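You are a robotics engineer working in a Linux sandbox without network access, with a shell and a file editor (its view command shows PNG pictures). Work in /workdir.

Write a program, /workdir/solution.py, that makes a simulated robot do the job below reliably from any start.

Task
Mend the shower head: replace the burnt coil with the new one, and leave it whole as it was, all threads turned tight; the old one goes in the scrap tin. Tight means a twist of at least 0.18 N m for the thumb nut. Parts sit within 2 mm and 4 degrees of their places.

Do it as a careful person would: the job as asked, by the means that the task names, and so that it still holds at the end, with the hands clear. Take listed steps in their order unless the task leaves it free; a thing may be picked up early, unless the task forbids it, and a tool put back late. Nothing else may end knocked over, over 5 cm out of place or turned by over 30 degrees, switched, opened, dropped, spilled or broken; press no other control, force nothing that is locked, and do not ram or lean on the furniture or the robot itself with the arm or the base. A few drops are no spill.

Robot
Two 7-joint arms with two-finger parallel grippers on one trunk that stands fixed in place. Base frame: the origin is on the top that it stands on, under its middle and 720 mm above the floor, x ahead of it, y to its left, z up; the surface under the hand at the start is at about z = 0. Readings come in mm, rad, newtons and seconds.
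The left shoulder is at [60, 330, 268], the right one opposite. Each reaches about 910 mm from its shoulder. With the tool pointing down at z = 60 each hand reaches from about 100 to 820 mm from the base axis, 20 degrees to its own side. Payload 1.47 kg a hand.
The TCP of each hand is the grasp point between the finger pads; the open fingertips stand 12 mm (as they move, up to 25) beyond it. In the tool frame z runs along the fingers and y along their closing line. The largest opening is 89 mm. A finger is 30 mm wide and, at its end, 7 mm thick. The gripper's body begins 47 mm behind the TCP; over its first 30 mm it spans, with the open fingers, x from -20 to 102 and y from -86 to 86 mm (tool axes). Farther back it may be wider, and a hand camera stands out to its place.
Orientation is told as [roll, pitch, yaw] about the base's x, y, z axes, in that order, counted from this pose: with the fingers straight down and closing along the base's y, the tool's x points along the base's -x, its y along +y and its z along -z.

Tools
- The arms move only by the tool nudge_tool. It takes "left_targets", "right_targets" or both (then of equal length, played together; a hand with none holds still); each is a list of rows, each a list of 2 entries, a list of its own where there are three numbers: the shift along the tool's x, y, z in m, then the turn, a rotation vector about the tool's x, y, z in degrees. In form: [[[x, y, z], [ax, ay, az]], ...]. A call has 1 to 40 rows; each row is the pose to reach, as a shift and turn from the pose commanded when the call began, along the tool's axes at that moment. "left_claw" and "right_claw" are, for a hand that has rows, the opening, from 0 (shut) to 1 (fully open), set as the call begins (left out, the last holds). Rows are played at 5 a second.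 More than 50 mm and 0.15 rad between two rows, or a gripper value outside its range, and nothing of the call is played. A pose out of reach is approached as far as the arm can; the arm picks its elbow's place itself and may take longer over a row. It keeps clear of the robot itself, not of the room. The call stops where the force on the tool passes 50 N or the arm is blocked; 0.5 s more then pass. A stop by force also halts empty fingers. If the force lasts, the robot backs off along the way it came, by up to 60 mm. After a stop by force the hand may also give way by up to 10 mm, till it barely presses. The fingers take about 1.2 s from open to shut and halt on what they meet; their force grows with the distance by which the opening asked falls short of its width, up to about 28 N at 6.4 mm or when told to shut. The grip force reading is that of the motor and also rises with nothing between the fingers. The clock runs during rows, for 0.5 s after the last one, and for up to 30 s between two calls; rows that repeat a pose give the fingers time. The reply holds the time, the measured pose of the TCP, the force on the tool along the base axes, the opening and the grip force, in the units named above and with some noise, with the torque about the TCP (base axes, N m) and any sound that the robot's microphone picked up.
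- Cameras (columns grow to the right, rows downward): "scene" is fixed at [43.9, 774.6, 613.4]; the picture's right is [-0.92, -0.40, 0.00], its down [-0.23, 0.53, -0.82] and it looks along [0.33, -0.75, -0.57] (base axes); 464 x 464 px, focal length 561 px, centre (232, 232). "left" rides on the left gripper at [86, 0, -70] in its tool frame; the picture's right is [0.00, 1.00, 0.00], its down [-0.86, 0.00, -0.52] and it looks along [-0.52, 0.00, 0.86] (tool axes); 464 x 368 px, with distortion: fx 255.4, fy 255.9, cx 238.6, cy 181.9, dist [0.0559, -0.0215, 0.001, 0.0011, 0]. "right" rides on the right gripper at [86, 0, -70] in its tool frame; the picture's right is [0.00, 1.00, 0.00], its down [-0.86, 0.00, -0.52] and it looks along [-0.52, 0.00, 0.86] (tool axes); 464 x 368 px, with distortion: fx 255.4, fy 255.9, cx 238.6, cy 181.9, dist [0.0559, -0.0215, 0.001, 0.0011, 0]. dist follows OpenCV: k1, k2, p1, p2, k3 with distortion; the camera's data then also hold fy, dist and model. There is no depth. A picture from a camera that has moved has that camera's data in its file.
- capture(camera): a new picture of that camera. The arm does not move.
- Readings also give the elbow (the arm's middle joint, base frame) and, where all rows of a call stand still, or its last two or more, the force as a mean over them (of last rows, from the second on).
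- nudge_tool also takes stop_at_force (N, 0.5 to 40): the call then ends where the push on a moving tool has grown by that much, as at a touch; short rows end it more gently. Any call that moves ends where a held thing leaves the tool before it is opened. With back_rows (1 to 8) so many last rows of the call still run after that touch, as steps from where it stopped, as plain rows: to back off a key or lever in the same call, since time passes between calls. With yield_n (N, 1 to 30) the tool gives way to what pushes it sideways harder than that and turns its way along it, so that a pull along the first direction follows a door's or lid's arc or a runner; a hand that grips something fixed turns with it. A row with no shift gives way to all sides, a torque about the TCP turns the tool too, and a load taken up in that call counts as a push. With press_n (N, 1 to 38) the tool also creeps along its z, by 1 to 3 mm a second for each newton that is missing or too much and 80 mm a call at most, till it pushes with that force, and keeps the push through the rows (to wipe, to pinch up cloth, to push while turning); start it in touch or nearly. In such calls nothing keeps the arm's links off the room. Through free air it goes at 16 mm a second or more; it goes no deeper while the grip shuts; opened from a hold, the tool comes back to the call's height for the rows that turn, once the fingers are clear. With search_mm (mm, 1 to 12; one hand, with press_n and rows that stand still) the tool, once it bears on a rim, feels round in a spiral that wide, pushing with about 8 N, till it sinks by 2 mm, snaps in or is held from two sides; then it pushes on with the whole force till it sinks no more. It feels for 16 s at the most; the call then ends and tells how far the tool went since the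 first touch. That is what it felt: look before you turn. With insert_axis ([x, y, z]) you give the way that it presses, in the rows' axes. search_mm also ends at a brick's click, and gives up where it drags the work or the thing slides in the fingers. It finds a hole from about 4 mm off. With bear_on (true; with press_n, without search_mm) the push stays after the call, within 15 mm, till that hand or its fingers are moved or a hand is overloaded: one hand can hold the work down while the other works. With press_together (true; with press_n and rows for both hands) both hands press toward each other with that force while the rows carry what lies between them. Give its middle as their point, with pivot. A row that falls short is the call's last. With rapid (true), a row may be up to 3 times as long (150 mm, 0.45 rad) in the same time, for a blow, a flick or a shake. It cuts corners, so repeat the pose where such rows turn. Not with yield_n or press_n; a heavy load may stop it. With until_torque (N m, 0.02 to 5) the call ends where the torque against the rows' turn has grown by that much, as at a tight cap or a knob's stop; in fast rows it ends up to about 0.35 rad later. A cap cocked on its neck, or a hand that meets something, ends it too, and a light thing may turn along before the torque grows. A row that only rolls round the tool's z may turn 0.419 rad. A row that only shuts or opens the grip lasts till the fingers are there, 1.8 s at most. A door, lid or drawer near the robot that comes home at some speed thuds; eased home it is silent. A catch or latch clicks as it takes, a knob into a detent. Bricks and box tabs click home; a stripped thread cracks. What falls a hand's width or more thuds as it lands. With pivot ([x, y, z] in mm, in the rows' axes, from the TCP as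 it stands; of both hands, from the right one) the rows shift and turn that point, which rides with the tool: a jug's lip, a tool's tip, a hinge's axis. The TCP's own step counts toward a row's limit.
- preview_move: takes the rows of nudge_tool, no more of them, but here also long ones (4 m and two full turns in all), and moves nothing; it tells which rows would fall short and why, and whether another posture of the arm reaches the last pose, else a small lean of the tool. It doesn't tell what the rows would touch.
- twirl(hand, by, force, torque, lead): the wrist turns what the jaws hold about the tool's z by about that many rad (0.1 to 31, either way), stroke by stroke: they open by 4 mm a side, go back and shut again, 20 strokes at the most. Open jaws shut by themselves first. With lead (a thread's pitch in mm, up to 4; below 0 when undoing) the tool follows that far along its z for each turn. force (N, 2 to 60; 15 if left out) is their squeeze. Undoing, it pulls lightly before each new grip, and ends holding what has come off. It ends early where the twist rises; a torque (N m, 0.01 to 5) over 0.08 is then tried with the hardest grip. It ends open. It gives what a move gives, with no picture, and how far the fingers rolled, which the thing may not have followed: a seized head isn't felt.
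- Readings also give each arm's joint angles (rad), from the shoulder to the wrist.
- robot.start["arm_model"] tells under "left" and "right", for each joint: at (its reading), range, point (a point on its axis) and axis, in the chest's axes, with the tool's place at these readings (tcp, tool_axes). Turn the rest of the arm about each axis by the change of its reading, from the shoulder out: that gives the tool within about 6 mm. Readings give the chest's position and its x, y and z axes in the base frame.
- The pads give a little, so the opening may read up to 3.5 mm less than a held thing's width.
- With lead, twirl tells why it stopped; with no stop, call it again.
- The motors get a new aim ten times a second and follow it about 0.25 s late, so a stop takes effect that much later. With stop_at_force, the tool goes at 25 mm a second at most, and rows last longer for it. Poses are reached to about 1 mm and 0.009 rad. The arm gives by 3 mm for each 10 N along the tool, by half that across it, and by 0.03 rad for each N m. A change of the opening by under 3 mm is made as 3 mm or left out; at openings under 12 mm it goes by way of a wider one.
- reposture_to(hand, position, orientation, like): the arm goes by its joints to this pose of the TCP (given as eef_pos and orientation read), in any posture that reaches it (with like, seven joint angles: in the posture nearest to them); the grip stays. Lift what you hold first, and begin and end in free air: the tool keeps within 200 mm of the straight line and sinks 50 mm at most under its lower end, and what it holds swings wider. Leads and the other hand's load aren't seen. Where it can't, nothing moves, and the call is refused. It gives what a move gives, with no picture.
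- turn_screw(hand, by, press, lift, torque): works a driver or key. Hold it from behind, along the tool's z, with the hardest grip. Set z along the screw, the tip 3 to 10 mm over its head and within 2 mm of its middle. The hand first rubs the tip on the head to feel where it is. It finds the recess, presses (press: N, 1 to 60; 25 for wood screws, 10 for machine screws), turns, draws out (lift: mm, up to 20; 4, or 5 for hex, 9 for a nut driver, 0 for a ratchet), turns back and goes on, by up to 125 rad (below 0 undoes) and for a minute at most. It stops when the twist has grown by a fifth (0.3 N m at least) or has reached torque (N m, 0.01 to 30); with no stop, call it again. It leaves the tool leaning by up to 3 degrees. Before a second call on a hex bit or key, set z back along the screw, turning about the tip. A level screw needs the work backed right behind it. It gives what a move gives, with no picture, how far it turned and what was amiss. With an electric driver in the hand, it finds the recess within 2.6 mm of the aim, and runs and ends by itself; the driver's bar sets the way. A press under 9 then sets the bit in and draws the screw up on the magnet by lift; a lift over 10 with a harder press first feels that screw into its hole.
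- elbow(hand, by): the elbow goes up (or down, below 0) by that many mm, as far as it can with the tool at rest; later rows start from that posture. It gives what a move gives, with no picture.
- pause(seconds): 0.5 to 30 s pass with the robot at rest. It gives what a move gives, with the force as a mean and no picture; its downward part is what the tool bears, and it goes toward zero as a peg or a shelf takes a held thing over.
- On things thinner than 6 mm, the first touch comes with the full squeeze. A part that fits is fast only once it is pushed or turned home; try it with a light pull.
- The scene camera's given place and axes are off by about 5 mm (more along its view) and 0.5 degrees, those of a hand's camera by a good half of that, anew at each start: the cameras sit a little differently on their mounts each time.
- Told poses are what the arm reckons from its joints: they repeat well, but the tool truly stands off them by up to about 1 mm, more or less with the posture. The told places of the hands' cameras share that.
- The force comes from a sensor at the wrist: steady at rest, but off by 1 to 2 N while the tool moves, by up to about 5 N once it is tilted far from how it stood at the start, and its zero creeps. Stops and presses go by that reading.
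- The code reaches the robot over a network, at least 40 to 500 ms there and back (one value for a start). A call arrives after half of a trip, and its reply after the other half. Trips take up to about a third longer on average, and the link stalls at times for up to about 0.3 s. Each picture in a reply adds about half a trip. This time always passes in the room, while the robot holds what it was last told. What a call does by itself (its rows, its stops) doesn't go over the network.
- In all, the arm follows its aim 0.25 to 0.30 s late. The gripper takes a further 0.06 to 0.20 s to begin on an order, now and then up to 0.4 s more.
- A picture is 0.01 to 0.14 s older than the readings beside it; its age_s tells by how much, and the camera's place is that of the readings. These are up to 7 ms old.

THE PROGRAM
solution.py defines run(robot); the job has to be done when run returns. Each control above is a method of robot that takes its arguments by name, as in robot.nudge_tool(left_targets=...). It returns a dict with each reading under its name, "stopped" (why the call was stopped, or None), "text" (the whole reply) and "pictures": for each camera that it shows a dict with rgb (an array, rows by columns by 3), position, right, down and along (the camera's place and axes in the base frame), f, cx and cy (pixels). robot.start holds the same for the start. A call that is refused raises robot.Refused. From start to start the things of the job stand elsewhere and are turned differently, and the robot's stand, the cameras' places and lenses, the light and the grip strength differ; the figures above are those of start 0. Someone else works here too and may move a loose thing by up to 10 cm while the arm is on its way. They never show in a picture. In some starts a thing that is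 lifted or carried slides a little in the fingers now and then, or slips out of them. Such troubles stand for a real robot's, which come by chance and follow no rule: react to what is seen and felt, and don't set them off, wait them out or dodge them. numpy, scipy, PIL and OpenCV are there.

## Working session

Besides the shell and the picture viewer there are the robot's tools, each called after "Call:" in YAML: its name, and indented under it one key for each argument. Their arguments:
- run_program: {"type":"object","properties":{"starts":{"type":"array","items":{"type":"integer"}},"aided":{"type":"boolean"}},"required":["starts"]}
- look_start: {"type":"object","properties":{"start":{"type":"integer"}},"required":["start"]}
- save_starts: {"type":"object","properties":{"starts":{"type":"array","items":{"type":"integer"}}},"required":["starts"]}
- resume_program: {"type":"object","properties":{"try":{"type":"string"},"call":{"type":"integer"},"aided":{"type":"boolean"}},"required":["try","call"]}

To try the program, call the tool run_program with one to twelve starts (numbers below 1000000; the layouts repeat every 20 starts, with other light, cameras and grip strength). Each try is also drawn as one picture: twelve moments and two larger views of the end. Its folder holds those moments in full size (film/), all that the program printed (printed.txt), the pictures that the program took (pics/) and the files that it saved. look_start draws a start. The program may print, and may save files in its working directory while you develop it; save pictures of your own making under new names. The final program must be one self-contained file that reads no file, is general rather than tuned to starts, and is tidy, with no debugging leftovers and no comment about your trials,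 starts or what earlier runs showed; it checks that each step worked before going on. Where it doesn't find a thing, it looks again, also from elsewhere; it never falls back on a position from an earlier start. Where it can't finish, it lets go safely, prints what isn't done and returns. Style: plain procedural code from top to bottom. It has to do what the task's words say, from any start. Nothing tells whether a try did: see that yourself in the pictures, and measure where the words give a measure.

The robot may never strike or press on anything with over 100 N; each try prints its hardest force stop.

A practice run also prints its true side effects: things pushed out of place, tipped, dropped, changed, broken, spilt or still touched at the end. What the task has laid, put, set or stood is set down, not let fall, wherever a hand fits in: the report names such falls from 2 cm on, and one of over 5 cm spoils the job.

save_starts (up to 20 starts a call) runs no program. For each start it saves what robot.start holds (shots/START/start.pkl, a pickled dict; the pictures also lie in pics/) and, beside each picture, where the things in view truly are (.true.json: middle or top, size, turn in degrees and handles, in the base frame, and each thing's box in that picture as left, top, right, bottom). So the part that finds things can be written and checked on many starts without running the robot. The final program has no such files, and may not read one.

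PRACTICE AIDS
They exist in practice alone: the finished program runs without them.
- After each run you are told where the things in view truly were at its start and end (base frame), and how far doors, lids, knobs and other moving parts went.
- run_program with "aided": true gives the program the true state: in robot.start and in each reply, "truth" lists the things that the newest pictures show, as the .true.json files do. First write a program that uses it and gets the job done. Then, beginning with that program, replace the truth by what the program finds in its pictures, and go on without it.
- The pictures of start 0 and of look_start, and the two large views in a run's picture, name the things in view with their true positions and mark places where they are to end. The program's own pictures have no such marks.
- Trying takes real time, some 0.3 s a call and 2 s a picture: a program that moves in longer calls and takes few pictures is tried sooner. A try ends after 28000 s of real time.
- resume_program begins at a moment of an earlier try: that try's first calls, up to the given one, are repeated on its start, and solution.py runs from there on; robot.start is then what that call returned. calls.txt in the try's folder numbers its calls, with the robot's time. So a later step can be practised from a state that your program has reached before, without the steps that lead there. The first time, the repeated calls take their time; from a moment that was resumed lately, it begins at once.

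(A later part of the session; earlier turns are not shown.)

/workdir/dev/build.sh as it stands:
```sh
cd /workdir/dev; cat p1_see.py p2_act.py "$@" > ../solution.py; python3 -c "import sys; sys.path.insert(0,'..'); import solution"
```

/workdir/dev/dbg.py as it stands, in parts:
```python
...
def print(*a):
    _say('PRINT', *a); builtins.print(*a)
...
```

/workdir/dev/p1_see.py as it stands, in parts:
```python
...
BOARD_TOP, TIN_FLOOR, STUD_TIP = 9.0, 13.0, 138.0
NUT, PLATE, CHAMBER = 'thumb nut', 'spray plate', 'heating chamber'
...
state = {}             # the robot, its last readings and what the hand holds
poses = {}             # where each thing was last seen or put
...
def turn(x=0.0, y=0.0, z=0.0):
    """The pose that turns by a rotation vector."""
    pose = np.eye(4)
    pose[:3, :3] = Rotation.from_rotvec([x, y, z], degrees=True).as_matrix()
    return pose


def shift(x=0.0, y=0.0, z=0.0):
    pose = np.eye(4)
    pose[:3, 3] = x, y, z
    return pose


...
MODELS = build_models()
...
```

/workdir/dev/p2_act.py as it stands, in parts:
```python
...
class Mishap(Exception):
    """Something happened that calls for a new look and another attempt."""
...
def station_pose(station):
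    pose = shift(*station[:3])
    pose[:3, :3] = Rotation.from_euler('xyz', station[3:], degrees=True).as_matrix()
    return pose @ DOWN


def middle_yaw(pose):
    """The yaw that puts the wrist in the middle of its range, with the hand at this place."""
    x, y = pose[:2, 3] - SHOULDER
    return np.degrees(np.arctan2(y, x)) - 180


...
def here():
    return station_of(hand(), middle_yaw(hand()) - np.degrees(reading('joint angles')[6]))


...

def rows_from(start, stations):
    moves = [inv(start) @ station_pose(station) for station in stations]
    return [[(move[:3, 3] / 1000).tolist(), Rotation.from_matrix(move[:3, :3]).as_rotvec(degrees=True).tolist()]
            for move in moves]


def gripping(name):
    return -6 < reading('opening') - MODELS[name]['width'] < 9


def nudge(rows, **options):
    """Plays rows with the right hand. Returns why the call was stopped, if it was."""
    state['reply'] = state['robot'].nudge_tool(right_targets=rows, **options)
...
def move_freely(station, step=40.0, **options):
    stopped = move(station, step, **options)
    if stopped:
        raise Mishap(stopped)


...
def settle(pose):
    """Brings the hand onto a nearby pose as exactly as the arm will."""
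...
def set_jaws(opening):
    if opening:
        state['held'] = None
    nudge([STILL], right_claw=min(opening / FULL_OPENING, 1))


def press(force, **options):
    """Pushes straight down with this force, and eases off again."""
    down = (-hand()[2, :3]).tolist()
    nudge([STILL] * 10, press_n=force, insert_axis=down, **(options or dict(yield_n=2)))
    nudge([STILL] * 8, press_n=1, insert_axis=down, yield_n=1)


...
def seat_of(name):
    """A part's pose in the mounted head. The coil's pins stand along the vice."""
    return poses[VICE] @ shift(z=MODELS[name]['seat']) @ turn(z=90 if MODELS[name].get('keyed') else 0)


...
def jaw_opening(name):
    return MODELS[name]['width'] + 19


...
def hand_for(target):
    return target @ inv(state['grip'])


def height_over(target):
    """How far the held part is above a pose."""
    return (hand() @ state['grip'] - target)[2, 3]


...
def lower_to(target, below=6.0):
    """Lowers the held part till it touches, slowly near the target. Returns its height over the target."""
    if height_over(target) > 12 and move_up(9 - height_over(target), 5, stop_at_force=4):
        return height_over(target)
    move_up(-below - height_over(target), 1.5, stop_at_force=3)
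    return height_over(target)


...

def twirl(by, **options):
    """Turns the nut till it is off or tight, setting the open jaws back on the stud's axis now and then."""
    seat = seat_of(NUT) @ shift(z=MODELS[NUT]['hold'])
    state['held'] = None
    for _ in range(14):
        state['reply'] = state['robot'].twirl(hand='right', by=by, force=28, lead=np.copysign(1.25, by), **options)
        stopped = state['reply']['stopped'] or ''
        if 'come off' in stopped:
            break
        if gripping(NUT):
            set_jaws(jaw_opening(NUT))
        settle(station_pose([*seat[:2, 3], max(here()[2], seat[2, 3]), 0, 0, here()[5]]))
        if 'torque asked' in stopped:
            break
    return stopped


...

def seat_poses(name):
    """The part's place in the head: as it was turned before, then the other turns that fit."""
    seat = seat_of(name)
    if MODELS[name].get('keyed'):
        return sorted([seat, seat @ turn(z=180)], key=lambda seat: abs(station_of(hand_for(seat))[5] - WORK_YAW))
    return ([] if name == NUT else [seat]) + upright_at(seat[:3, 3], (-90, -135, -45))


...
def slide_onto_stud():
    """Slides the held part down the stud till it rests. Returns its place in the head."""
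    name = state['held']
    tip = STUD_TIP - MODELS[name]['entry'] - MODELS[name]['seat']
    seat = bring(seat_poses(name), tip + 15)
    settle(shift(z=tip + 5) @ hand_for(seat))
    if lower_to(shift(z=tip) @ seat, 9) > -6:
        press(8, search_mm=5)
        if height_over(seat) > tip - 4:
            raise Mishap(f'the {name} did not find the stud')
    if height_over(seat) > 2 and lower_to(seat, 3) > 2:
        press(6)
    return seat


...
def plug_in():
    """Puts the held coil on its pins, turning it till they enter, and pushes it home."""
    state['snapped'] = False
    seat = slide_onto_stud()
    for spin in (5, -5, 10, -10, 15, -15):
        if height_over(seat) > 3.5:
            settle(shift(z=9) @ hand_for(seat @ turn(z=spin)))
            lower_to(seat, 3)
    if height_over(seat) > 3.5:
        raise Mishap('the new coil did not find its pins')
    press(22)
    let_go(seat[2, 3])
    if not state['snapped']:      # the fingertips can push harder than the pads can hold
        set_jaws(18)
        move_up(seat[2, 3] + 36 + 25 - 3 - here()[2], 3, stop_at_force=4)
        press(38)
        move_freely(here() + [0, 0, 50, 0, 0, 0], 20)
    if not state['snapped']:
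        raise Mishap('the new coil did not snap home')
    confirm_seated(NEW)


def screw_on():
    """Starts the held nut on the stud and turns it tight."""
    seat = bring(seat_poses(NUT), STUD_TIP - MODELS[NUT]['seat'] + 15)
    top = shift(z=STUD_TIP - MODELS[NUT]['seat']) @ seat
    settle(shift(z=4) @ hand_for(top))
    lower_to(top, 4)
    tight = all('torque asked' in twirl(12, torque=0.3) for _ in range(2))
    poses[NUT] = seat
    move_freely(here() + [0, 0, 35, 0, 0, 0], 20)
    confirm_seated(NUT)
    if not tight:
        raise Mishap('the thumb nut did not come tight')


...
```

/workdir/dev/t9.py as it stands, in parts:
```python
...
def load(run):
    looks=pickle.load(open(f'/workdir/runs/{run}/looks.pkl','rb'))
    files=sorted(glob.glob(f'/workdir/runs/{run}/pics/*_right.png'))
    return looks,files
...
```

```bash
cd /workdir/runs; awk '{print}' 021_start11/joints.txt | sed -n 1,70p; grep -c preview 021_*/log.txt
```

```text
    1   404  -225   327     0     0     0    77   -36   -44   122   -24    86  -139
    3   340  -131   380     0    22    -0    88   -17   -51   101     1   106  -139
    6   339   131   380    -0    22     0    73    36   -46    49    42   120  -135
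    9   221  -160   260    -0     0   -20    85   -58   -27   150   -22    85   -88
   12   222  -162   175     0     0   -20    83   -57   -33   163   -29    72   -88
   15   221  -161   200     1     0  -110    61   -52   -12   161   -11    70   -13
   18   221  -161   176     0    -0   160    40   -48     6   164     5    65    61
   21   221  -161   260    -0    -0   160    38   -51     6   151     5    80    61
   24   231   245   149     0    -0   -90    60    30    17    91   -10    61   -10
   27   230   244   150     0    -0  -150    67    29     7    91    -4    61    46
   30   191    98   150    -0     0   -90    57     2    16   129    -0    49   -17
   33   191    99   150     0    -0  -150    57     2    16   129    -1    50    43
   36   223  -161   242     0     0   -90    59   -52   -10   154    -8    77   -35
   38   224  -161   198     0    -0   -91    58   -50   -11   160    -9    69   -35
   40   225  -160   157    -0     0   -90    58   -47   -12   166   -10    61   -36
   42   225  -160   158    -0     0   -90    58   -47   -12   166   -10    61   -36
   44   225  -160   160    -1     0    91   111   -80   -53   161   -53    92  -175
   45   225  -160   160    -0     0    91   111   -81   -54   161   -53    92  -175
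   46   225  -160   163    -0    -0    81    98   -66   -47   162   -43    79  -176
   47   224  -160   163     0     0    81    99   -68   -48   162   -44    80  -175
   48   224  -161   162     0    -0    81   101   -70   -49   162   -45    82  -173
   49   224  -160   166    -0    -0    91   112   -82   -53   160   -53    94  -175
   50   225  -162   171    -0    -0    91   114   -85   -53   159   -53    98  -174
   51   225  -162   177    -0    -0    91   116   -87   -52   158   -53   100  -172
  224   226  -162   190    -0    -0    91   118   -87   -50   156   -52   103  -171
  225   343   -61   189     0     0   -45   123   -43   -69   134   -42    70   -57
  226   342   -62    62    -0     0   -45   138   -40   -95   141   -55    51   -52
  228   343   -61    63    -0    -1   -45   138   -39   -95   140   -55    52   -52
  229   342   -60    63     0    -1   -45   138   -39   -95   141   -55    51   -51
  230   343   -61    63     0    -1   -45   138   -39   -95   141   -55    51   -51
  231   342   -60    63    -0     0   -45   138   -40   -95   140   -54    51   -52
  232   342   -60    47    -0     0   -45   141   -40   -99   140   -57    49   -51
  233   342   -60    38    -0     0   -45   142   -40  -101   140   -58    48   -50
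  234   342   -59    39    -0     0   -45   142   -40  -101   140   -58    48   -50
  235   343   -60    94    -0     0   -45   133   -39   -87   140   -50    55   -54
  237   342   -60   227    -0     0   -45   122   -43   -64   130   -39    76   -58
  238   225  -160   226     0     0   -91    91   -62   -34   155   -30    83   -12
  240   224  -162   181    -0    -0   -90    90   -61   -38   161   -34    76   -12
  242   224  -160   142    -0     0   -90    89   -58   -44   166   -39    69   -12
  244   224  -160   142     0    -0   -90    89   -58   -43   166   -39    69   -12
  245   225  -161   142     0    -0   -91    89   -58   -43   166   -39    69   -11
  246   225  -161   142     0     0   -91    89   -58   -43   166   -39    69   -12
  248   224  -161   180    -0    -0   -91    90   -61   -39   161   -34    76   -12
  250   224  -161   215    -0    -0   -91    91   -61   -35   156   -30    82   -12
  251   268    18   218     0     0   -90   117   -20   -53   131   -18    63   -16
  252   268    18    99    -0    -0   -90   122    -0   -63   141     0    40   -31
  254   266    18    98    -0    -0   -90   122     0   -62   141     0    39   -31
  255   267    17    98     0     0   -90   122    -1   -62   141    -1    39   -30
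  256   268    18    98    -0    -0   -90   122     0   -63   141     1    39   -31
  257   267    18    98    -0    -0   -90   122     0   -62   140     0    40   -31
  258   266    19    82     0     0   -90   125     5   -65   142     7    36   -36
  259   266    19    73     0     0   -90   123     8   -63   142    12    35   -40
  260   266    19    73     0     0   -90   123     8   -63   142    12    35   -40
  261   266    19   128     0     0   -90   123    -9   -63   139   -11    45   -23
  263   224  -160   197     0     0   -90    90   -61   -36   159   -32    78   -12
  265   224  -161   152    -1    -0   -91    89   -59   -42   164   -37    71   -12
  267   224  -161   112     0    -0   -91    88   -54   -48   169   -43    62   -11
  269   224  -161   112     0     0   -91    88   -54   -47   169   -43    62   -11
  271   224  -161   154     0     0   -91    88   -59   -41   164   -36    71   -12
  273   224  -161   214     0    -0   -90    91   -61   -34   156   -30    81   -12
  274   354  -290   214     0     0   -90    80   -67   -53   146   -47    89   -37
  275   354  -289    88     0     0   -90    80   -65   -75   156   -66    73   -33
  277   354  -289    88     0    -0   -90    81   -65   -75   156   -66    73   -33
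  278   354  -290    88     0     0   -90    80   -65   -74   157   -66    73   -34
  279   354  -290    87     0    -0   -90    80   -65   -75   156   -67    73   -34
  280   354  -290    72     0     0   -90    81   -64   -78   157   -69    70   -33
  281   354  -290    62     0    -0   -90    82   -63   -80   157   -71    69   -32
  282   354  -290    62     0    -0   -90    82   -63   -80   157   -71    69   -32
  283   353  -290   118     0     0   -90    78   -65   -68   155   -61    76   -35
  285   225  -160   192     0    -0   180    75   -53   -26   160   -22    72    67
021_start1/log.txt:133
021_start10/log.txt:0
021_start11/log.txt:172
021_start13/log.txt:0
021_start14/log.txt:0
021_start16/log.txt:1
021_start2/log.txt:0
021_start3/log.txt:0
021_start4/log.txt:1
021_start5/log.txt:0
021_start8/log.txt:92
021_start9/log.txt:1
```

```bash
cd /workdir/runs; grep -h "out of reach" 02*/log.txt 019*/log.txt | cut -c1-400 | head -20; grep -c "out of reach" 02*/log.txt 019*/log.txt; grep -n "out of reach" 021_start13/calls.txt | head; ls 021_start13; sed -n 224,228p 021_start13/calls.txt | cut -c1-400; awk '$1>=220 && $1<=230' 021_start13/joints.txt; for s in 021_*; do echo $s $(grep calibrate_on $s/log.txt | tail -1 | sed 's/.*= //'); done
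```

```text
226  506.4   . nudge {'press_n': 22, 'yield_n': 2} [226.2, -260.6, 106.2] F [-8.5, -5.1, 18.6] op 34.3  ["right hand out of reach, approached as far as the arm can: row 3 (row 3: the arm would meet the robot's body; short by 0.0 mm and 0.0 rad)", 'heard: snap']
192  479.4    . nudge {} [237.9, 180.3, 135.1] F [0.2, -0.2, -1.0] op 34.0  ['right hand out of reach, approached as far as the arm can: row 12 (row 12: joint 5, 7 at its end (1 is at the shoulder); short by 3.0 mm and 0.14 rad)']
193  482.6    . nudge {} [237.0, 180.9, 135.0] F [0.2, -0.4, -1.2] op 34.0  ['right hand out of reach, approached as far as the arm can: row 1 (row 1: joint 5, 7 at its end (1 is at the shoulder); short by 2.0 mm and 0.122 rad)']
194  483.6    . nudge {} [235.9, 181.9, 134.8] F [0.0, -0.2, -0.9] op 34.0  ['right hand out of reach, approached as far as the arm can: row 1 (row 1: joint 5, 7 at its end (1 is at the shoulder); short by 2.0 mm and 0.122 rad)']
020_start13/log.txt:0
021_start1/log.txt:0
021_start10/log.txt:0
021_start11/log.txt:0
021_start13/log.txt:1
021_start14/log.txt:0
021_start16/log.txt:0
021_start2/log.txt:0
021_start3/log.txt:0
021_start4/log.txt:0
021_start5/log.txt:0
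021_start8/log.txt:0
021_start9/log.txt:0
019_start10/log.txt:3
019_start13/log.txt:0
019_start16/log.txt:0
019_start2/log.txt:0
019_start4/log.txt:0
019_start6/log.txt:0
019_start7/log.txt:0
019_start8/log.txt:0
calls.txt
film
film.png
joints.txt
log.txt
looks.pkl
pics
printed.txt
solution.py
state_102.pkl
state_114.pkl
state_123.pkl
state_137.pkl
state_147.pkl
state_212.pkl
state_235.pkl
state_244.pkl
state_273.pkl
state_282.pkl
state_304.pkl
state_316.pkl
state_355.pkl
state_47.pkl
state_65.pkl
state_79.pkl
state_93.pkl
224 504.0 s nudge_tool
225 506.4 s nudge_tool
226 507.8 s nudge_tool
227 510.2 s nudge_tool
228 511.6 s nudge_tool
  220   226  -260   193    -0    -0   180     7   -68    13   168    12    80    10
  221   227  -261   194     0     0   180     7   -68    13   168    12    80    10
  222   226  -260   182    -0    -0   180     6   -68    14   169    14    78     9
  223   226  -260   169    -0    -0   180     7   -68    14   171    14    76     9
  224   226  -260   117    -0    -0  -180     9   -64    17   179    17    65     9
  225   226  -260   109    -0    -0   180    10   -63    18   180    18    63    10
  226   226  -261   106     0    -0   180     6   -64    23   180    23    64     6
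  227   226  -261   106     0     0   180     7   -65    23   181    23    64     7
  228   226  -261   105     0     0   180     7   -65    23   181    23    64     7
  229   226  -261   161    -0     0   180     4   -70    19   173    18    76     6
021_start1 <[ 224. -160.1 77.9] h0.0 t0.0>
021_start10 <[ 273.8 -210.5 77.9] h0.0 t0.0>
021_start11 <[ 224.3 -160.4 77.9] h-0.0 t0.0>
021_start13 <[ 225.7 -260. 77.9] h-0.0 t0.0>
021_start14 <[ 225.4 -159. 77.9] h-0.0 t0.0>
021_start16 <[ 225.7 -159.7 77.9] h0.0 t0.0>
021_start2 <[ 224.2 -160.8 77.9] h-0.0 t0.0>
021_start3 <[ 224.2 -159.5 77.9] h-0.0 t0.0>
021_start4 <[ 274.7 -160.5 77.9] h0.0 t0.0>
021_start5 <[ 225. -160.3 77.9] h-0.0 t0.0>
021_start8 <[ 224.2 -110.3 77.9] h0.0 t0.0>
021_start9 <[ 224.7 -160. 77.9] h-0.0 t0.0>
```

```bash
cd /workdir/runs; for s in 021_*; do echo $s; grep "twirl" $s/log.txt | cut -c1-200; done | head -150
```

```text
021_start1
 44   57.2    . twirl {'by': -15} [224.0, -160.2, 161.2] F [0.4, 0.3, -0.2] op 44.8  ['fingers rolled: -14.992']
 45  127.5    . twirl {'by': -15} [224.0, -160.0, 165.2] F [0.2, 0.1, -0.1] op 44.8  ['fingers rolled: -13.265']
 46  190.6    . twirl {'by': -15} [224.3, -160.4, 173.5] F [0.3, 0.3, -0.2] op 30.0 it has come off its thread and is still held ['fingers rolled: -12.566']
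 46  251.9   twirl -15 = it has come off its thread and is still held
389  532.5    . twirl {'by': 12, 'torque': 0.3} [225.0, -160.1, 163.2] F [0.0, 0.9, 1.0] op 44.4  ['fingers rolled: 12.008']
393  577.9    . twirl {'by': 12, 'torque': 0.3} [225.7, -159.4, 160.8] F [-0.2, 1.0, 0.9] op 44.4  ['fingers rolled: 12.008']
395  630.5    . twirl {'by': 12, 'torque': 0.3} [224.6, -160.1, 158.8] F [-0.2, 1.1, 0.6] op 44.4  ['fingers rolled: 12.008']
400  686.2    . twirl {'by': 12, 'torque': 0.3} [225.2, -160.2, 158.2] F [-0.1, 1.1, 0.4] op 44.4 the twist at the wrist rose to the torque asked for ['fingers rolled: 3.019']
404  715.7   twirl 12 = the twist at the wrist rose to the torque asked for
405  715.7    . twirl {'by': 12, 'torque': 0.3} [225.1, -160.2, 158.0] F [-0.1, 1.0, 0.4] op 44.4 the twist at the wrist rose to the torque asked for ['fingers rolled: 0.0']
409  731.9   twirl 12 = the twist at the wrist rose to the torque asked for
021_start10
107  157.9    . twirl {'by': -15} [274.8, -210.3, 161.5] F [0.5, -0.1, -0.4] op 44.8  ['fingers rolled: -14.137']
112  227.8    . twirl {'by': -15} [274.8, -210.7, 166.3] F [0.2, -0.3, -0.4] op 44.8  ['fingers rolled: -13.788']
114  292.3    . twirl {'by': -15} [274.6, -210.7, 175.1] F [0.5, 0.2, -0.5] op 30.0 it has come off its thread and is still held ['fingers rolled: -12.566']
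114  353.6   twirl -15 = it has come off its thread and is still held
314  636.6    . twirl {'by': 12, 'torque': 0.3} [274.2, -210.8, 162.5] F [0.2, -0.1, -0.7] op 44.4  ['fingers rolled: 12.008']
319  684.0    . twirl {'by': 12, 'torque': 0.3} [274.2, -210.6, 158.7] F [0.0, -0.3, -0.5] op 44.4  ['fingers rolled: 12.008']
323  738.8    . twirl {'by': 12, 'torque': 0.3} [274.3, -210.7, 154.4] F [0.1, -0.1, -0.5] op 44.4  ['fingers rolled: 12.008']
325  792.7    . twirl {'by': 12, 'torque': 0.3} [273.9, -210.4, 157.3] F [0.5, -0.3, -0.7] op 44.4 the twist at the wrist rose to the torque asked for ['fingers rolled: 1.466']
325  808.4   twirl 12 = the twist at the wrist rose to the torque asked for
326  808.4    . twirl {'by': 12, 'torque': 0.3} [274.2, -210.1, 157.2] F [0.2, -0.3, -0.5] op 44.4 the twist at the wrist rose to the torque asked for ['fingers rolled: 0.017']
328  832.1   twirl 12 = the twist at the wrist rose to the torque asked for
021_start11
 44   70.1    . twirl {'by': -15} [224.6, -160.0, 160.1] F [0.3, -0.2, 0.1] op 44.9  ['fingers rolled: -12.584']
 46  133.8    . twirl {'by': -15} [224.8, -159.9, 162.9] F [0.5, -0.6, -0.1] op 44.9  ['fingers rolled: -12.392']
 49  199.6    . twirl {'by': -15} [224.5, -160.4, 165.5] F [0.4, -0.3, 0.4] op 44.9  ['fingers rolled: -12.741']
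 50  263.3    . twirl {'by': -15} [225.1, -161.6, 171.3] F [0.3, -0.3, 0.0] op 30.0 it has come off its thread and is still held ['fingers rolled: -3.142']
 50  281.9   twirl -15 = it has come off its thread and is still held
435  683.6    . twirl {'by': 12, 'torque': 0.3} [225.3, -160.3, 163.5] F [0.9, -0.8, 0.9] op 44.4  ['fingers rolled: 12.008']
440  730.6    . twirl {'by': 12, 'torque': 0.3} [225.6, -160.2, 161.5] F [0.9, -0.4, 1.3] op 44.4  ['fingers rolled: 12.008']
442  784.1    . twirl {'by': 12, 'torque': 0.3} [225.0, -159.8, 158.5] F [0.8, -0.6, 1.6] op 44.4  ['fingers rolled: 12.008']
444  837.6    . twirl {'by': 12, 'torque': 0.3} [224.9, -160.3, 158.1] F [0.7, -0.4, 1.8] op 44.4 the twist at the wrist rose to the torque asked for ['fingers rolled: 1.449']
447  856.8   twirl 12 = the twist at the wrist rose to the torque asked for
448  856.8    . twirl {'by': 12, 'torque': 0.3} [224.6, -160.4, 157.8] F [0.7, -0.8, 1.4] op 44.4 the twist at the wrist rose to the torque asked for ['fingers rolled: 0.017']
448  869.7   twirl 12 = the twist at the wrist rose to the torque asked for
021_start13
 48   64.8    . twirl {'by': -15} [226.2, -260.0, 160.9] F [-0.1, 0.2, 0.2] op 44.9  ['fingers rolled: -13.98']
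 53  142.8    . twirl {'by': -15} [225.4, -260.2, 163.5] F [-0.2, 0.0, 0.3] op 44.9  ['fingers rolled: -12.566']
 54  206.5    . twirl {'by': -15} [225.9, -260.4, 171.8] F [-0.5, 0.2, 0.1] op 30.0 it has come off its thread and is still held ['fingers rolled: -12.392']
 54  268.1   twirl -15 = it has come off its thread and is still held
331  639.2    . twirl {'by': 12, 'torque': 0.3} [224.9, -260.0, 160.2] F [-0.1, 0.3, 0.4] op 44.6  ['fingers rolled: 12.008']
336  686.0    . twirl {'by': 12, 'torque': 0.3} [224.9, -259.9, 156.9] F [-0.3, 0.4, 0.3] op 44.6  ['fingers rolled: 12.008']
341  742.7    . twirl {'by': 12, 'torque': 0.3} [225.2, -260.3, 154.2] F [-0.4, 0.4, 0.0] op 44.6  ['fingers rolled: 12.008']
346  800.0    . twirl {'by': 12, 'torque': 0.3} [225.4, -259.7, 156.6] F [-0.4, 0.2, 0.1] op 44.6 the twist at the wrist rose to the torque asked for ['fingers rolled: 1.449']
346  816.0   twirl 12 = the twist at the wrist rose to the torque asked for
347  816.0    . twirl {'by': 12, 'torque': 0.3} [225.3, -260.2, 156.1] F [-0.2, 0.5, 0.1] op 44.6 the twist at the wrist rose to the torque asked for ['fingers rolled: 0.0']
348  838.7   twirl 12 = the twist at the wrist rose to the torque asked for
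021_start14
 48   58.3    . twirl {'by': -15} [224.9, -159.6, 162.1] F [-0.3, -0.1, -0.3] op 44.7  ['fingers rolled: -12.409']
 52  123.5    . twirl {'by': -15} [225.5, -159.8, 166.0] F [-0.1, 0.0, -0.1] op 44.7  ['fingers rolled: -12.566']
 54  188.0    . twirl {'by': -15} [224.9, -159.8, 170.7] F [0.0, 0.1, -0.2] op 44.7  ['fingers rolled: -12.566']
 56  252.5    . twirl {'by': -15} [225.3, -161.0, 177.2] F [-0.1, -0.1, -0.3] op 29.9 it has come off its thread and is still held ['fingers rolled: -3.142']
 56  270.9   twirl -15 = it has come off its thread and is still held
314  596.0    . twirl {'by': 12, 'torque': 0.3} [225.5, -159.3, 162.4] F [-0.1, -0.2, -0.6] op 44.5  ['fingers rolled: 12.008']
316  639.5    . twirl {'by': 12, 'torque': 0.3} [225.3, -158.4, 158.7] F [-0.3, -0.2, -0.5] op 44.5  ['fingers rolled: 12.008']
318  693.0    . twirl {'by': 12, 'torque': 0.3} [225.5, -158.5, 155.6] F [-0.3, -0.2, -0.4] op 44.5  ['fingers rolled: 12.008']
323  749.8    . twirl {'by': 12, 'torque': 0.3} [224.9, -158.2, 157.3] F [-0.2, -0.1, -0.4] op 44.5 the twist at the wrist rose to the torque asked for ['fingers rolled: 1.798']
324  767.0   twirl 12 = the twist at the wrist rose to the torque asked for
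325  767.0    . twirl {'by': 12, 'torque': 0.3} [225.7, -159.5, 156.9] F [-0.2, 0.0, -0.6] op 44.5 the twist at the wrist rose to the torque asked for ['fingers rolled: 0.017']
326  780.6   twirl 12 = the twist at the wrist rose to the torque asked for
021_start16
 44   52.7    . twirl {'by': -15} [224.7, -159.7, 159.9] F [-0.2, -0.2, -0.2] op 44.8  ['fingers rolled: -12.409']
 49  118.8    . twirl {'by': -15} [225.2, -160.1, 163.1] F [-0.2, 0.3, -0.1] op 44.8  ['fingers rolled: -12.566']
 52  185.7    . twirl {'by': -15} [225.3, -160.3, 165.0] F [-0.3, 0.1, -0.2] op 44.8  ['fingers rolled: -12.566']
 56  252.0    . twirl {'by': -15} [225.4, -160.2, 170.1] F [-0.2, -0.2, -0.3] op 30.0 it has come off its thread and is still held ['fingers rolled: -3.142']
 56  270.5   twirl -15 = it has come off its thread and is still held
281  556.1    . twirl {'by': 12, 'torque': 0.3} [225.3, -158.0, 162.5] F [-0.5, 0.2, 0.0] op 44.4  ['fingers rolled: 12.008']
283  601.4    . twirl {'by': 12, 'torque': 0.3} [225.6, -159.8, 159.9] F [-0.5, 0.1, 0.1] op 44.4  ['fingers rolled: 12.008']
284  654.1    . twirl {'by': 12, 'torque': 0.3} [225.0, -159.5, 156.3] F [-0.4, 0.1, 0.0] op 44.4  ['fingers rolled: 12.008']
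289  712.2    . twirl {'by': 12, 'torque': 0.3} [225.0, -159.8, 157.8] F [-0.6, 0.0, 0.3] op 44.4 the twist at the wrist rose to the torque asked for ['fingers rolled: 1.431']
293  731.4   twirl 12 = the twist at the wrist rose to the torque asked for
294  731.4    . twirl {'by': 12, 'torque': 0.3} [225.0, -160.5, 157.7] F [-0.6, 0.2, 0.2] op 44.4 the twist at the wrist rose to the torque asked for ['fingers rolled: 0.017']
295  744.6   twirl 12 = the twist at the wrist rose to the torque asked for
021_start2
118  144.9    . twirl {'by': -15} [224.3, -160.8, 160.7] F [0.2, 0.1, 0.0] op 44.7  ['fingers rolled: -14.329']
119  220.1    . twirl {'by': -15} [224.5, -160.5, 163.0] F [0.2, 0.2, -0.1] op 44.7  ['fingers rolled: -12.566']
121  283.9    . twirl {'by': -15} [224.5, -161.0, 170.5] F [0.2, 0.0, -0.3] op 29.9 it has come off its thread and is still held ['fingers rolled: -12.566']
121  344.8   twirl -15 = it has come off its thread and is still held
320  584.6    . twirl {'by': 12, 'torque': 0.3} [224.3, -161.4, 162.7] F [0.3, 0.2, 0.5] op 45.2  ['fingers rolled: 12.008']
325  632.6    . twirl {'by': 12, 'torque': 0.3} [224.5, -161.0, 159.5] F [0.0, 0.3, 0.5] op 44.5  ['fingers rolled: 12.008']
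329  686.9    . twirl {'by': 12, 'torque': 0.3} [225.1, -160.5, 156.5] F [0.2, 0.4, 0.2] op 44.5  ['fingers rolled: 12.008']
334  742.0    . twirl {'by': 12, 'torque': 0.3} [224.4, -160.5, 156.7] F [0.1, 0.4, 0.4] op 44.5 the twist at the wrist rose to the torque asked for ['fingers rolled: 1.082']
334  757.4   twirl 12 = the twist at the wrist rose to the torque asked for
335  757.4    . twirl {'by': 12, 'torque': 0.3} [224.4, -160.3, 156.6] F [0.1, 0.3, 0.3] op 44.5 the twist at the wrist rose to the torque asked for ['fingers rolled: 0.017']
339  782.2   twirl 12 = the twist at the wrist rose to the torque asked for
021_start3
 45   62.4    . twirl {'by': -15} [224.6, -160.4, 160.0] F [-0.1, 0.2, -0.2] op 44.9  ['fingers rolled: -12.584']
 48  129.7    . twirl {'by': -15} [225.3, -159.8, 161.6] F [0.0, 0.2, -0.4] op 44.9  ['fingers rolled: -12.392']
 53  199.0    . twirl {'by': -15} [225.2, -160.6, 163.5] F [-0.2, 0.2, -0.4] op 44.9  ['fingers rolled: -12.566']
 55  266.6    . twirl {'by': -15} [225.5, -160.8, 169.5] F [0.2, 0.1, -0.5] op 30.0 it has come off its thread and is still held ['fingers rolled: -3.142']
 55  285.2   twirl -15 = it has come off its thread and is still held
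318  658.1    . twirl {'by': 12, 'torque': 0.3} [224.2, -158.7, 162.1] F [0.4, 0.3, 0.3] op 44.9  ['fingers rolled: 12.008']
323  705.7    . twirl {'by': 12, 'torque': 0.3} [224.2, -158.8, 159.7] F [0.1, 0.3, 0.2] op 44.9  ['fingers rolled: 12.008']
328  764.0    . twirl {'by': 12, 'torque': 0.3} [224.3, -158.9, 159.2] F [0.3, 0.6, 0.3] op 44.9  ['fingers rolled: 12.008']
333  822.5    . twirl {'by': 12, 'torque': 0.3} [224.1, -158.8, 158.2] F [0.5, 0.7, 0.2] op 45.1 the twist at the wrist rose to the torque asked for ['fingers rolled: 1.815']
337  843.5   twirl 12 = the twist at the wrist rose to the torque asked for
338  843.5    . twirl {'by': 12, 'torque': 0.3} [224.9, -159.8, 158.1] F [0.6, 0.8, 0.0] op 44.4 the twist at the wrist rose to the torque asked for ['fingers rolled: 0.0']
339  857.4   twirl 12 = the twist at the wrist rose to the torque asked for
021_start4
 90  111.0    . twirl {'by': -15} [274.7, -160.1, 161.6] F [-0.2, 0.1, 0.2] op 44.8  ['fingers rolled: -14.992']
 91  179.8    . twirl {'by': -15} [274.5, -160.5, 163.7] F [-0.4, -0.2, 0.1] op 44.8  ['fingers rolled: -12.915']
 92  243.0    . twirl {'by': -15} [274.6, -160.6, 171.6] F [-0.1, -0.6, -0.2] op 30.0 it has come off its thread and is still held ['fingers rolled: -12.566']
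 92  305.7   twirl -15 = it has come off its thread and is still held
294  565.6    . twirl {'by': 12, 'torque': 0.3} [274.0, -159.7, 161.0] F [-0.1, -0.3, 0.5] op 44.4  ['fingers rolled: 12.008']
299  611.5    . twirl {'by': 12, 'torque': 0.3} [274.8, -160.2, 160.2] F [0.0, -0.6, 0.4] op 44.4  ['fingers rolled: 12.008']
300  664.0    . twirl {'by': 12, 'torque': 0.3} [274.2, -160.4, 156.6] F [-0.2, -0.7, 0.4] op 44.4  ['fingers rolled: 12.008']
305  721.3    . twirl {'by': 12, 'torque': 0.3} [275.4, -161.0, 156.7] F [-0.3, -0.4, 0.4] op 44.4 the twist at the wrist rose to the torque asked for ['fingers rolled: 1.833']
309  741.0   twirl 12 = the twist at the wrist rose to the torque asked for
310  741.0    . twirl {'by': 12, 'torque': 0.3} [274.8, -160.6, 157.2] F [-0.1, -0.2, 0.5] op 44.4 the twist at the wrist rose to the torque asked for ['fingers rolled: 0.0']
310  754.0   twirl 12 = the twist at the wrist rose to the torque asked for
021_start5
 45   54.2    . twirl {'by': -15} [225.2, -159.5, 160.7] F [0.1, 0.1, 0.2] op 44.8  ['fingers rolled: -14.992']
 50  125.7    . twirl {'by': -15} [225.3, -159.8, 162.5] F [0.1, 0.1, 0.1] op 44.8  ['fingers rolled: -13.09']
 55  191.6    . twirl {'by': -15} [224.9, -160.2, 169.6] F [-0.1, -0.2, -0.4] op 30.1 it has come off its thread and is still held ['fingers rolled: -12.566']
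 55  252.2   twirl -15 = it has come off its thread and is still held
270  506.2    . twirl {'by': 12, 'torque': 0.3} [224.9, -160.4, 162.7] F [0.1, -0.2, 0.0] op 44.5  ['fingers rolled: 12.008']
272  549.4    . twirl {'by': 12, 'torque': 0.3} [224.8, -160.6, 160.4] F [0.0, -0.1, -0.1] op 44.5  ['fingers rolled: 12.008']
274  602.2    . twirl {'by': 12, 'torque': 0.3} [225.2, -159.8, 158.7] F [0.1, -0.2, -0.3] op 44.5  ['fingers rolled: 12.008']
277  656.1    . twirl {'by': 12, 'torque': 0.3} [224.8, -160.2, 158.2] F [0.1, 0.0, -0.1] op 44.5 the twist at the wrist rose to the torque asked for ['fingers rolled: 1.833']
277  672.2   twirl 12 = the twist at the wrist rose to the torque asked for
278  672.2    . twirl {'by': 12, 'torque': 0.3} [224.9, -160.3, 158.0] F [0.2, -0.1, -0.1] op 44.5 the twist at the wrist rose to the torque asked for ['fingers rolled: 0.017']
278  684.5   twirl 12 = the twist at the wrist rose to the torque asked for
021_start8
 48   66.1    . twirl {'by': -15} [224.6, -109.7, 161.6] F [0.4, 0.4, 0.1] op 44.8  ['fingers rolled: -14.992']
 53  146.1    . twirl {'by': -15} [224.2, -110.3, 164.7] F [0.3, 0.3, 0.3] op 44.8  ['fingers rolled: -13.265']
 55  210.5    . twirl {'by': -15} [224.8, -110.1, 172.9] F [-0.1, 0.1, 0.3] op 30.1 it has come off its thread and is still held ['fingers rolled: -12.566']
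 55  271.4   twirl -15 = it has come off its thread and is still held
362  608.8    . twirl {'by': 12, 'torque': 0.3} [224.2, -110.1, 163.0] F [1.0, 0.4, 0.2] op 44.5  ['fingers rolled: 12.008']
365  652.8    . twirl {'by': 12, 'torque': 0.3} [225.0, -110.2, 159.9] F [0.9, -0.2, 0.0] op 44.5  ['fingers rolled: 12.008']
370  708.8    . twirl {'by': 12, 'torque': 0.3} [224.2, -110.4, 157.6] F [0.9, 0.1, -0.4] op 44.5  ['fingers rolled: 12.008']
372  762.0    . twirl {'by': 12, 'torque': 0.3} [224.4, -110.4, 157.1] F [1.2, 0.4, 0.2] op 44.5 the twist at the wrist rose to the torque asked for ['fingers rolled: 1.518']
372  778.1   twirl 12 = the twist at the wrist rose to the torque asked for
373  778.1    . twirl {'by': 12, 'torque': 0.3} [224.6, -110.4, 157.0] F [1.2, 0.0, 0.4] op 44.5 the twist at the wrist rose to the torque asked for ['fingers rolled: 0.017']
373  790.9   twirl 12 = the twist at the wrist rose to the torque asked for
021_start9
 46   70.7    . twirl {'by': -15} [224.6, -160.0, 161.0] F [-0.1, 0.1, 0.0] op 44.8  ['fingers rolled: -12.584']
 47  133.5    . twirl {'by': -15} [225.0, -160.7, 163.2] F [-0.1, 0.1, 0.1] op 44.8  ['fingers rolled: -12.392']
 49  197.3    . twirl {'by': -15} [225.2, -160.4, 165.5] F [-0.1, 0.2, 0.2] op 44.8  ['fingers rolled: -12.566']
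 53  264.0    . twirl {'by': -15} [225.2, -160.7, 170.8] F [0.1, 0.2, 0.5] op 30.0 it has come off its thread and is still held ['fingers rolled: -3.142']
 53  282.5   twirl -15 = it has come off its thread and is still held
258  596.6    . twirl {'by': 12, 'torque': 0.3} [225.0, -160.4, 163.3] F [0.8, 0.6, 0.3] op 44.5  ['fingers rolled: 12.008']
260  640.4    . twirl {'by': 12, 'torque': 0.3} [224.8, -159.7, 161.3] F [0.8, 0.3, 0.5] op 44.5  ['fingers rolled: 12.008']
262  694.4    . twirl {'by': 12, 'torque': 0.3} [224.9, -159.6, 157.9] F [1.2, 0.1, 0.3] op 44.5  ['fingers rolled: 12.008']
265  750.2    . twirl {'by': 12, 'torque': 0.3} [224.7, -160.3, 157.4] F [1.0, 0.1, 0.4] op 44.5 the twist at the wrist rose to the torque asked for ['fingers rolled: 1.466']
265  765.6   twirl 12 = the twist at the wrist rose to the torque asked for
266  765.6    . twirl {'by': 12, 'torque': 0.3} [224.8, -160.1, 157.2] F [1.2, 0.1, 0.4] op 44.5 the twist at the wrist rose to the torque asked for ['fingers rolled: 0.017']
266  777.8   twirl 12 = the twist at the wrist rose to the torque asked for
```

```bash
cd /workdir/runs; grep preview 021_start11/log.txt | cut -c1-220 | sed -n '1,4p;100,102p'; grep preview 021_start1/log.txt | cut -c1-220 | sed -n '1,3p'; for s in 021_start11 021_start13 021_start5; do echo $s; for c in $(grep "twirl {'by': 12" $s/log.txt | awk '{print $1}'); do awk -v c=$c '$1==c' $s/joints.txt; done; done; grep -v preview 021_start11/log.txt | sed -n '/screw_on/,$p' | cut -c1-200
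```

```text
 52  283.1    preview right hand would fall short: row 6, 7, 8 (row 6: joint 2, 7 at its end (1 is at the shoulder); short by 16.0 mm and 2.95 rad; another posture of the a
 53  283.1    preview right hand would fall short: row 6, 7, 8 (row 6: joint 2, 7 at its end (1 is at the shoulder); short by 17.0 mm and 2.95 rad; another posture of the a
 54  283.1    preview right hand would fall short: row 6, 7, 8 (row 6: joint 2, 7 at its end (1 is at the shoulder); short by 18.0 mm and 2.985 rad; another posture of the 
 55  283.1    preview right hand would fall short: row 6, 7, 8 (row 6: joint 1, 7 at its end (1 is at the shoulder); short by 15.0 mm and 2.601 rad; another posture of the 
151  283.1    preview right hand would fall short: row 6, 7, 8 (row 6: joint 1, 7 at its end (1 is at the shoulder); short by 29.0 mm and 2.897 rad; another posture of the 
152  283.1    preview right hand would fall short: row 6, 7, 8 (row 6: joint 1, 7 at its end (1 is at the shoulder); short by 28.0 mm and 2.827 rad; another posture of the 
153  283.1    preview right hand would fall short: row 6, 7, 8 (row 6: joint 1, 7 at its end (1 is at the shoulder); short by 29.0 mm and 2.985 rad; another posture of the 
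 48  252.8    preview right hand would fall short: row 6, 7, 8 (row 6: joint 2, 7 at its end (1 is at the shoulder); short by 16.0 mm and 2.95 rad; another posture of the a
 49  252.8    preview right hand would fall short: row 6, 7, 8 (row 6: joint 2, 7 at its end (1 is at the shoulder); short by 17.0 mm and 2.932 rad; another posture of the 
 50  252.8    preview right hand would fall short: row 6, 7, 8 (row 6: joint 2, 7 at its end (1 is at the shoulder); short by 17.0 mm and 2.985 rad; another posture of the 
021_start11
  435   225  -160   164     1     0   122    15   -51    29   164    25    67    82
  440   226  -160   162     1    -1   154    23   -48    23   164    19    64    56
  442   225  -160   158     1    -0  -174    30   -47    17   165    13    62    30
  444   225  -160   158     0     0    81     8   -56    37   164    32    69   116
  448   225  -160   158    -0    -0    79     7   -57    38   164    33    69   118
021_start13
  331   225  -260   160     0    -0   122    -4   -71    26   172    25    79    57
  336   225  -260   157    -0     1   154     8   -68    15   174    14    74    36
  341   225  -260   154    -0     0  -174    17   -67     6   175     6    72    11
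  346   225  -260   157    -0     0    71   -10   -74    32   172    30    81   103
  347   225  -260   156     0     0  -110    32   -67    -9   174    -9    73   -39
021_start5
  270   225  -160   163    -1     1   122    16   -54    30   165    26    66    82
  272   225  -161   160    -1    -1   154    23   -50    22   166    20    63    55
  274   225  -160   159     0     1  -173    31   -48    16   166    13    61    29
  277   225  -160   158     0    -0   140    20   -50    25   165    22    64    68
  278   225  -160   158    -0    -0   138    20   -50    26   165    22    64    69
411  651.6 > handle thumb nut screw_on
411  651.6  > grasp thumb nut
414  655.3   follow thumb nut <[342.4 -61.    9. ] h44.8 t0.0> agr 0.70 d [ 0.2 -0.3  0. ] ([343.0, -60.0, 17.0], -43.0, 0)
416  659.0   follow thumb nut <[342.4 -61.    9. ] h44.8 t0.0> agr 0.70 d [-0.1 -0.1  0. ] ([343.0, -60.0, 17.0], -43.0, 0)
418  662.4   follow thumb nut <[342.3 -61.2   9. ] h44.8 t0.0> agr 0.63 d [-0.  -0.1  0. ] ([343.0, -60.0, 17.0], -43.0, 0)
424  669.7   follow thumb nut <[341.  -61.4   9. ] h44.8 t0.0> agr 0.62 d [-1.3 -0.2 -0. ] ([342.0, -60.0, 17.0], -44.0, 0)
424  669.7   inhand thumb nut mid [ 0.5 -0.5 21.5] d [ 0.6  0.  -0.8] rot [-0.   3.4  0.1] score 0.70 op 29.2 est [341.  -60.8  17.5] ([342.0, -60.0, 17.0], -44.0, 0)
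425  672.0  > screw_on
425  672.0   > bring [3] 24.00
429  675.9    inhand thumb nut mid [ 1.1 -0.5 20.8] d [-0.3  0.   0.3] rot [-0.  -0.4 -0. ] score 0.76 op 29.2 est [ 224.5 -160.4  160.6] ([225.0, -159.0, 161.0], -44.0, 0)
432  680.1   bring = <[ 224.3 -160.4  129. ] h45.0 t0.0>
434  681.5    . nudge {'stop_at_force': 3} [224.9, -161.2, 165.4] F [0.7, -0.4, 1.7] op 29.2 touch 
434  683.6   lower_to <[ 224.3 -160.4  138. ] h45.0 t0.0> 4 = -1.84
435  683.6    . twirl {'by': 12, 'torque': 0.3} [225.3, -160.3, 163.5] F [0.9, -0.8, 0.9] op 44.4  ['fingers rolled: 12.008']
440  730.6    . twirl {'by': 12, 'torque': 0.3} [225.6, -160.2, 161.5] F [0.9, -0.4, 1.3] op 44.4  ['fingers rolled: 12.008']
442  784.1    . twirl {'by': 12, 'torque': 0.3} [225.0, -159.8, 158.5] F [0.8, -0.6, 1.6] op 44.4  ['fingers rolled: 12.008']
444  837.6    . twirl {'by': 12, 'torque': 0.3} [224.9, -160.3, 158.1] F [0.7, -0.4, 1.8] op 44.4 the twist at the wrist rose to the torque asked for ['fingers rolled: 1.449']
447  856.8   twirl 12 = the twist at the wrist rose to the torque asked for
448  856.8    . twirl {'by': 12, 'torque': 0.3} [224.6, -160.4, 157.8] F [0.7, -0.8, 1.4] op 44.4 the twist at the wrist rose to the torque asked for ['fingers rolled: 0.017']
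448  869.7   twirl 12 = the twist at the wrist rose to the torque asked for
456  880.4   see_on_stud thumb nut = <[ 224.3 -160.4  129.5] h-1.1 t0.0>
456  880.4 PRINT The shower head is mended.
```

```bash
cd /workdir/dev; cp p2_act.py p2_act_v21.py; python3 - <<'EOF'
import re
s = open('p2_act.py').read()

old = s[s.index('def rows_from('):s.index('def gripping(')]
new = '''def rows_from(start, stations):
    rows = []
    for station in stations:
        move = inv(start) @ station_pose(station)
        rotation = Rotation.from_matrix(move[:3, :3]).as_rotvec(degrees=True)
        if rows and norm(rotation - rows[-1][1]) > 180:      # past half a turn
            rotation *= 1 - 360 / norm(rotation)
        rows.append([(move[:3, 3] / 1000).tolist(), rotation.tolist()])
    return rows


'''
s = s.replace(old, new)

old = s[s.index('def twirl('):s.index('def seat_poses(')]
new = '''def wind_back(way):
    """Sets the open jaws round the nut, true on the stud's axis, with the wrist ready to turn this way."""
    grip = seat_of(NUT) @ shift(z=MODELS[NUT]['hold'] + 2)
    station = np.r_[grip[:2, 3], max(here()[2], grip[2, 3]), 0, 0, middle_yaw(grip) + 90 * way]
    if gripping(NUT):
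        set_jaws(jaw_opening(NUT))
    move_freely(station)
    settle(station_pose(station))


def twirl(way, **options):
    """Turns the nut on (1) or off (-1) by two turns. Returns why it stopped sooner, if it did."""
    state['held'] = None
    state['reply'] = state['robot'].twirl(hand='right', by=12.5 * way, force=28, lead=1.25 * way, **options)
    return state['reply']['stopped'] or ''


def unscrew():
    for _ in range(10):
        wind_back(-1)
        if 'come off' in twirl(-1):
            return
    raise Mishap('the thumb nut did not come off')


def tighten():
    """Turns the nut on till two spells in a row end at the full twist. Returns whether they did."""
    tight = 0
    for _ in range(12):
        tight = tight + 1 if 'torque asked' in twirl(1, torque=0.3) else 0
        if tight == 2:
            return True
        wind_back(1)
    return False


def take_off_stud(name):
    model = MODELS[name]
    if name == NUT:
        unscrew()
    state['held'] = name
    clear = shift(z=STUD_TIP - model['entry'] + 12)
    if model.get('keyed'):
        move_freely(here() + [0, 0, 16, 0, 0, 0], 2)
    move_freely(here() - [0, 0, height_over(clear), 0, 0, 0], 8)


'''
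s = s.replace(old, new)

old = '''    if height_over(seat) > 2 and lower_to(seat, 3) > 2:
        press(6)
    return seat
'''
new = '''    for _ in range(6):      # a rub on the stud feels like a touch, but gives way to a push
        touch = lower_to(seat, 3) if height_over(seat) > 2 else 0
        if touch > 2:
            press(6)
        if touch <= 2 or height_over(seat) > touch - 2:
            break
    return seat
'''
assert old in s
s = s.replace(old, new)

old = '''        if height_over(seat) > 3.5:
            settle(shift(z=9) @ hand_for(seat @ turn(z=spin)))
'''
new = '''        if 3.5 < height_over(seat) < 10:
            settle(shift(z=9) @ hand_for(seat @ turn(z=spin)))
'''
assert old in s
s = s.replace(old, new)

old = '''    tight = all('torque asked' in twirl(12, torque=0.3) for _ in range(2))
    poses[NUT] = seat
'''
new = '''    poses[NUT] = seat
    tight = tighten()
'''
assert old in s
s = s.replace(old, new)
open('p2_act.py','w').write(s)
EOF
grep -n "twirl" p2_act.py dbg.py; python3 - <<'EOF'
import json,glob
for k in range(20):
    t=json.load(open(glob.glob(f'/workdir/shots/{k}/pics/*scene.true.json')[0]))
    t = t if isinstance(t,list) else t.get('things',t)
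    d={x['name']:x for x in t}
    print(k, [(n, d[n].get('centre'), d[n].get('yaw'), d[n].get('tilt')) for n in d if n in('thumb nut','new coil','scrap tin')])
EOF
```

```text
p2_act.py:482:def twirl(way, **options):
p2_act.py:485:    state['reply'] = state['robot'].twirl(hand='right', by=12.5 * way, force=28, lead=1.25 * way, **options)
p2_act.py:492:        if 'come off' in twirl(-1):
p2_act.py:501:        tight = tight + 1 if 'torque asked' in twirl(1, torque=0.3) else 0
dbg.py:36:for _n in ('lower_to', 'see_on_stud', 'fit_near', 'twirl', 'calibrate_on_head'):
dbg.py:64:                if ex or r['stopped'] or 'press_n' in k or n == 'twirl':
0 [('new coil', [195.0, 52.0, 27.0], -32.0, 0), ('thumb nut', [225.0, -110.0, 137.0], -90.0, 0), ('scrap tin', [230.0, 295.0, 23.0], -90.0, 0)]
1 [('new coil', [196.0, 55.0, 27.0], -76.0, 0), ('thumb nut', [225.0, -160.0, 137.0], -90.0, 0), ('scrap tin', None, -90.0, None)]
2 [('new coil', [114.0, 33.0, 17.0], -71.0, 90), ('thumb nut', [225.0, -160.0, 137.0], -90.0, 0), ('scrap tin', [230.0, 245.0, 23.0], -90.0, 0)]
3 [('new coil', [227.0, -18.0, 27.0], 77.0, 0), ('thumb nut', [225.0, -160.0, 137.0], -90.0, 0), ('scrap tin', [230.0, 245.0, 23.0], -90.0, 0)]
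4 [('new coil', [190.0, -23.0, 24.0], 31.0, 21), ('thumb nut', [275.0, -160.0, 137.0], -90.0, 0), ('scrap tin', [280.0, 245.0, 23.0], -90.0, 0)]
5 [('new coil', [224.0, 24.0, 27.0], -54.0, 0), ('thumb nut', [225.0, -160.0, 137.0], -90.0, 0), ('scrap tin', [230.0, 245.0, 23.0], -90.0, 0)]
6 [('new coil', [169.0, 118.0, 27.0], 137.0, 0), ('thumb nut', [225.0, -160.0, 137.0], -90.0, 0), ('scrap tin', [230.0, 245.0, 23.0], -90.0, 0)]
7 [('new coil', [165.0, -23.0, 27.0], 7.0, 0), ('thumb nut', [225.0, -160.0, 137.0], -90.0, 0), ('scrap tin', None, -90.0, None)]
8 [('new coil', [228.0, 50.0, 27.0], -175.0, 0), ('thumb nut', [225.0, -110.0, 137.0], -90.0, 0), ('scrap tin', [255.0, 272.0, 23.0], -79.0, 0)]
9 [('new coil', [207.0, -35.0, 27.0], 23.0, 0), ('thumb nut', [225.0, -160.0, 137.0], -90.0, 0), ('scrap tin', [230.0, 245.0, 23.0], -90.0, 0)]
10 [('new coil', [169.0, 82.0, 16.0], -117.0, 90), ('thumb nut', [275.0, -210.0, 137.0], -90.0, 0), ('scrap tin', [241.0, 180.0, 23.0], -81.0, 0)]
11 [('new coil', [191.0, 96.0, 27.0], 132.0, 0), ('thumb nut', [225.0, -160.0, 137.0], -90.0, 0), ('scrap tin', [230.0, 245.0, 23.0], -90.0, 0)]
12 [('new coil', [176.0, 126.0, 27.0], 66.0, 0), ('thumb nut', [225.0, -110.0, 137.0], -90.0, 0), ('scrap tin', [210.0, 273.0, 23.0], 136.0, 0)]
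13 [('new coil', [168.0, 0.0, 27.0], 135.0, 0), ('thumb nut', [225.0, -260.0, 137.0], -90.0, 0), ('scrap tin', [188.0, 134.0, 23.0], 63.0, 0)]
14 [('new coil', [162.0, -24.0, 27.0], 76.0, 0), ('thumb nut', [225.0, -160.0, 137.0], -90.0, 0), ('scrap tin', [230.0, 245.0, 23.0], -90.0, 0)]
15 [('new coil', [219.0, -13.0, 27.0], -167.0, 0), ('thumb nut', [225.0, -160.0, 137.0], -90.0, 0), ('scrap tin', [230.0, 245.0, 23.0], -90.0, 0)]
16 [('new coil', [167.0, 107.0, 27.0], 132.0, 0), ('thumb nut', [225.0, -160.0, 137.0], -90.0, 0), ('scrap tin', [213.0, 223.0, 23.0], -9.0, 0)]
17 [('new coil', [206.0, 110.0, 27.0], -78.0, 0), ('thumb nut', [225.0, -160.0, 137.0], -90.0, 0), ('scrap tin', [230.0, 245.0, 23.0], -90.0, 0)]
18 [('new coil', [232.0, 111.0, 27.0], -56.0, 0), ('thumb nut', [275.0, -160.0, 137.0], -90.0, 0), ('scrap tin', [274.0, 233.0, 23.0], 152.0, 0)]
19 [('new coil', [179.0, 74.0, 27.0], 111.0, 0), ('thumb nut', [225.0, -160.0, 137.0], -90.0, 0), ('scrap tin', [230.0, 245.0, 23.0], -90.0, 0)]
```

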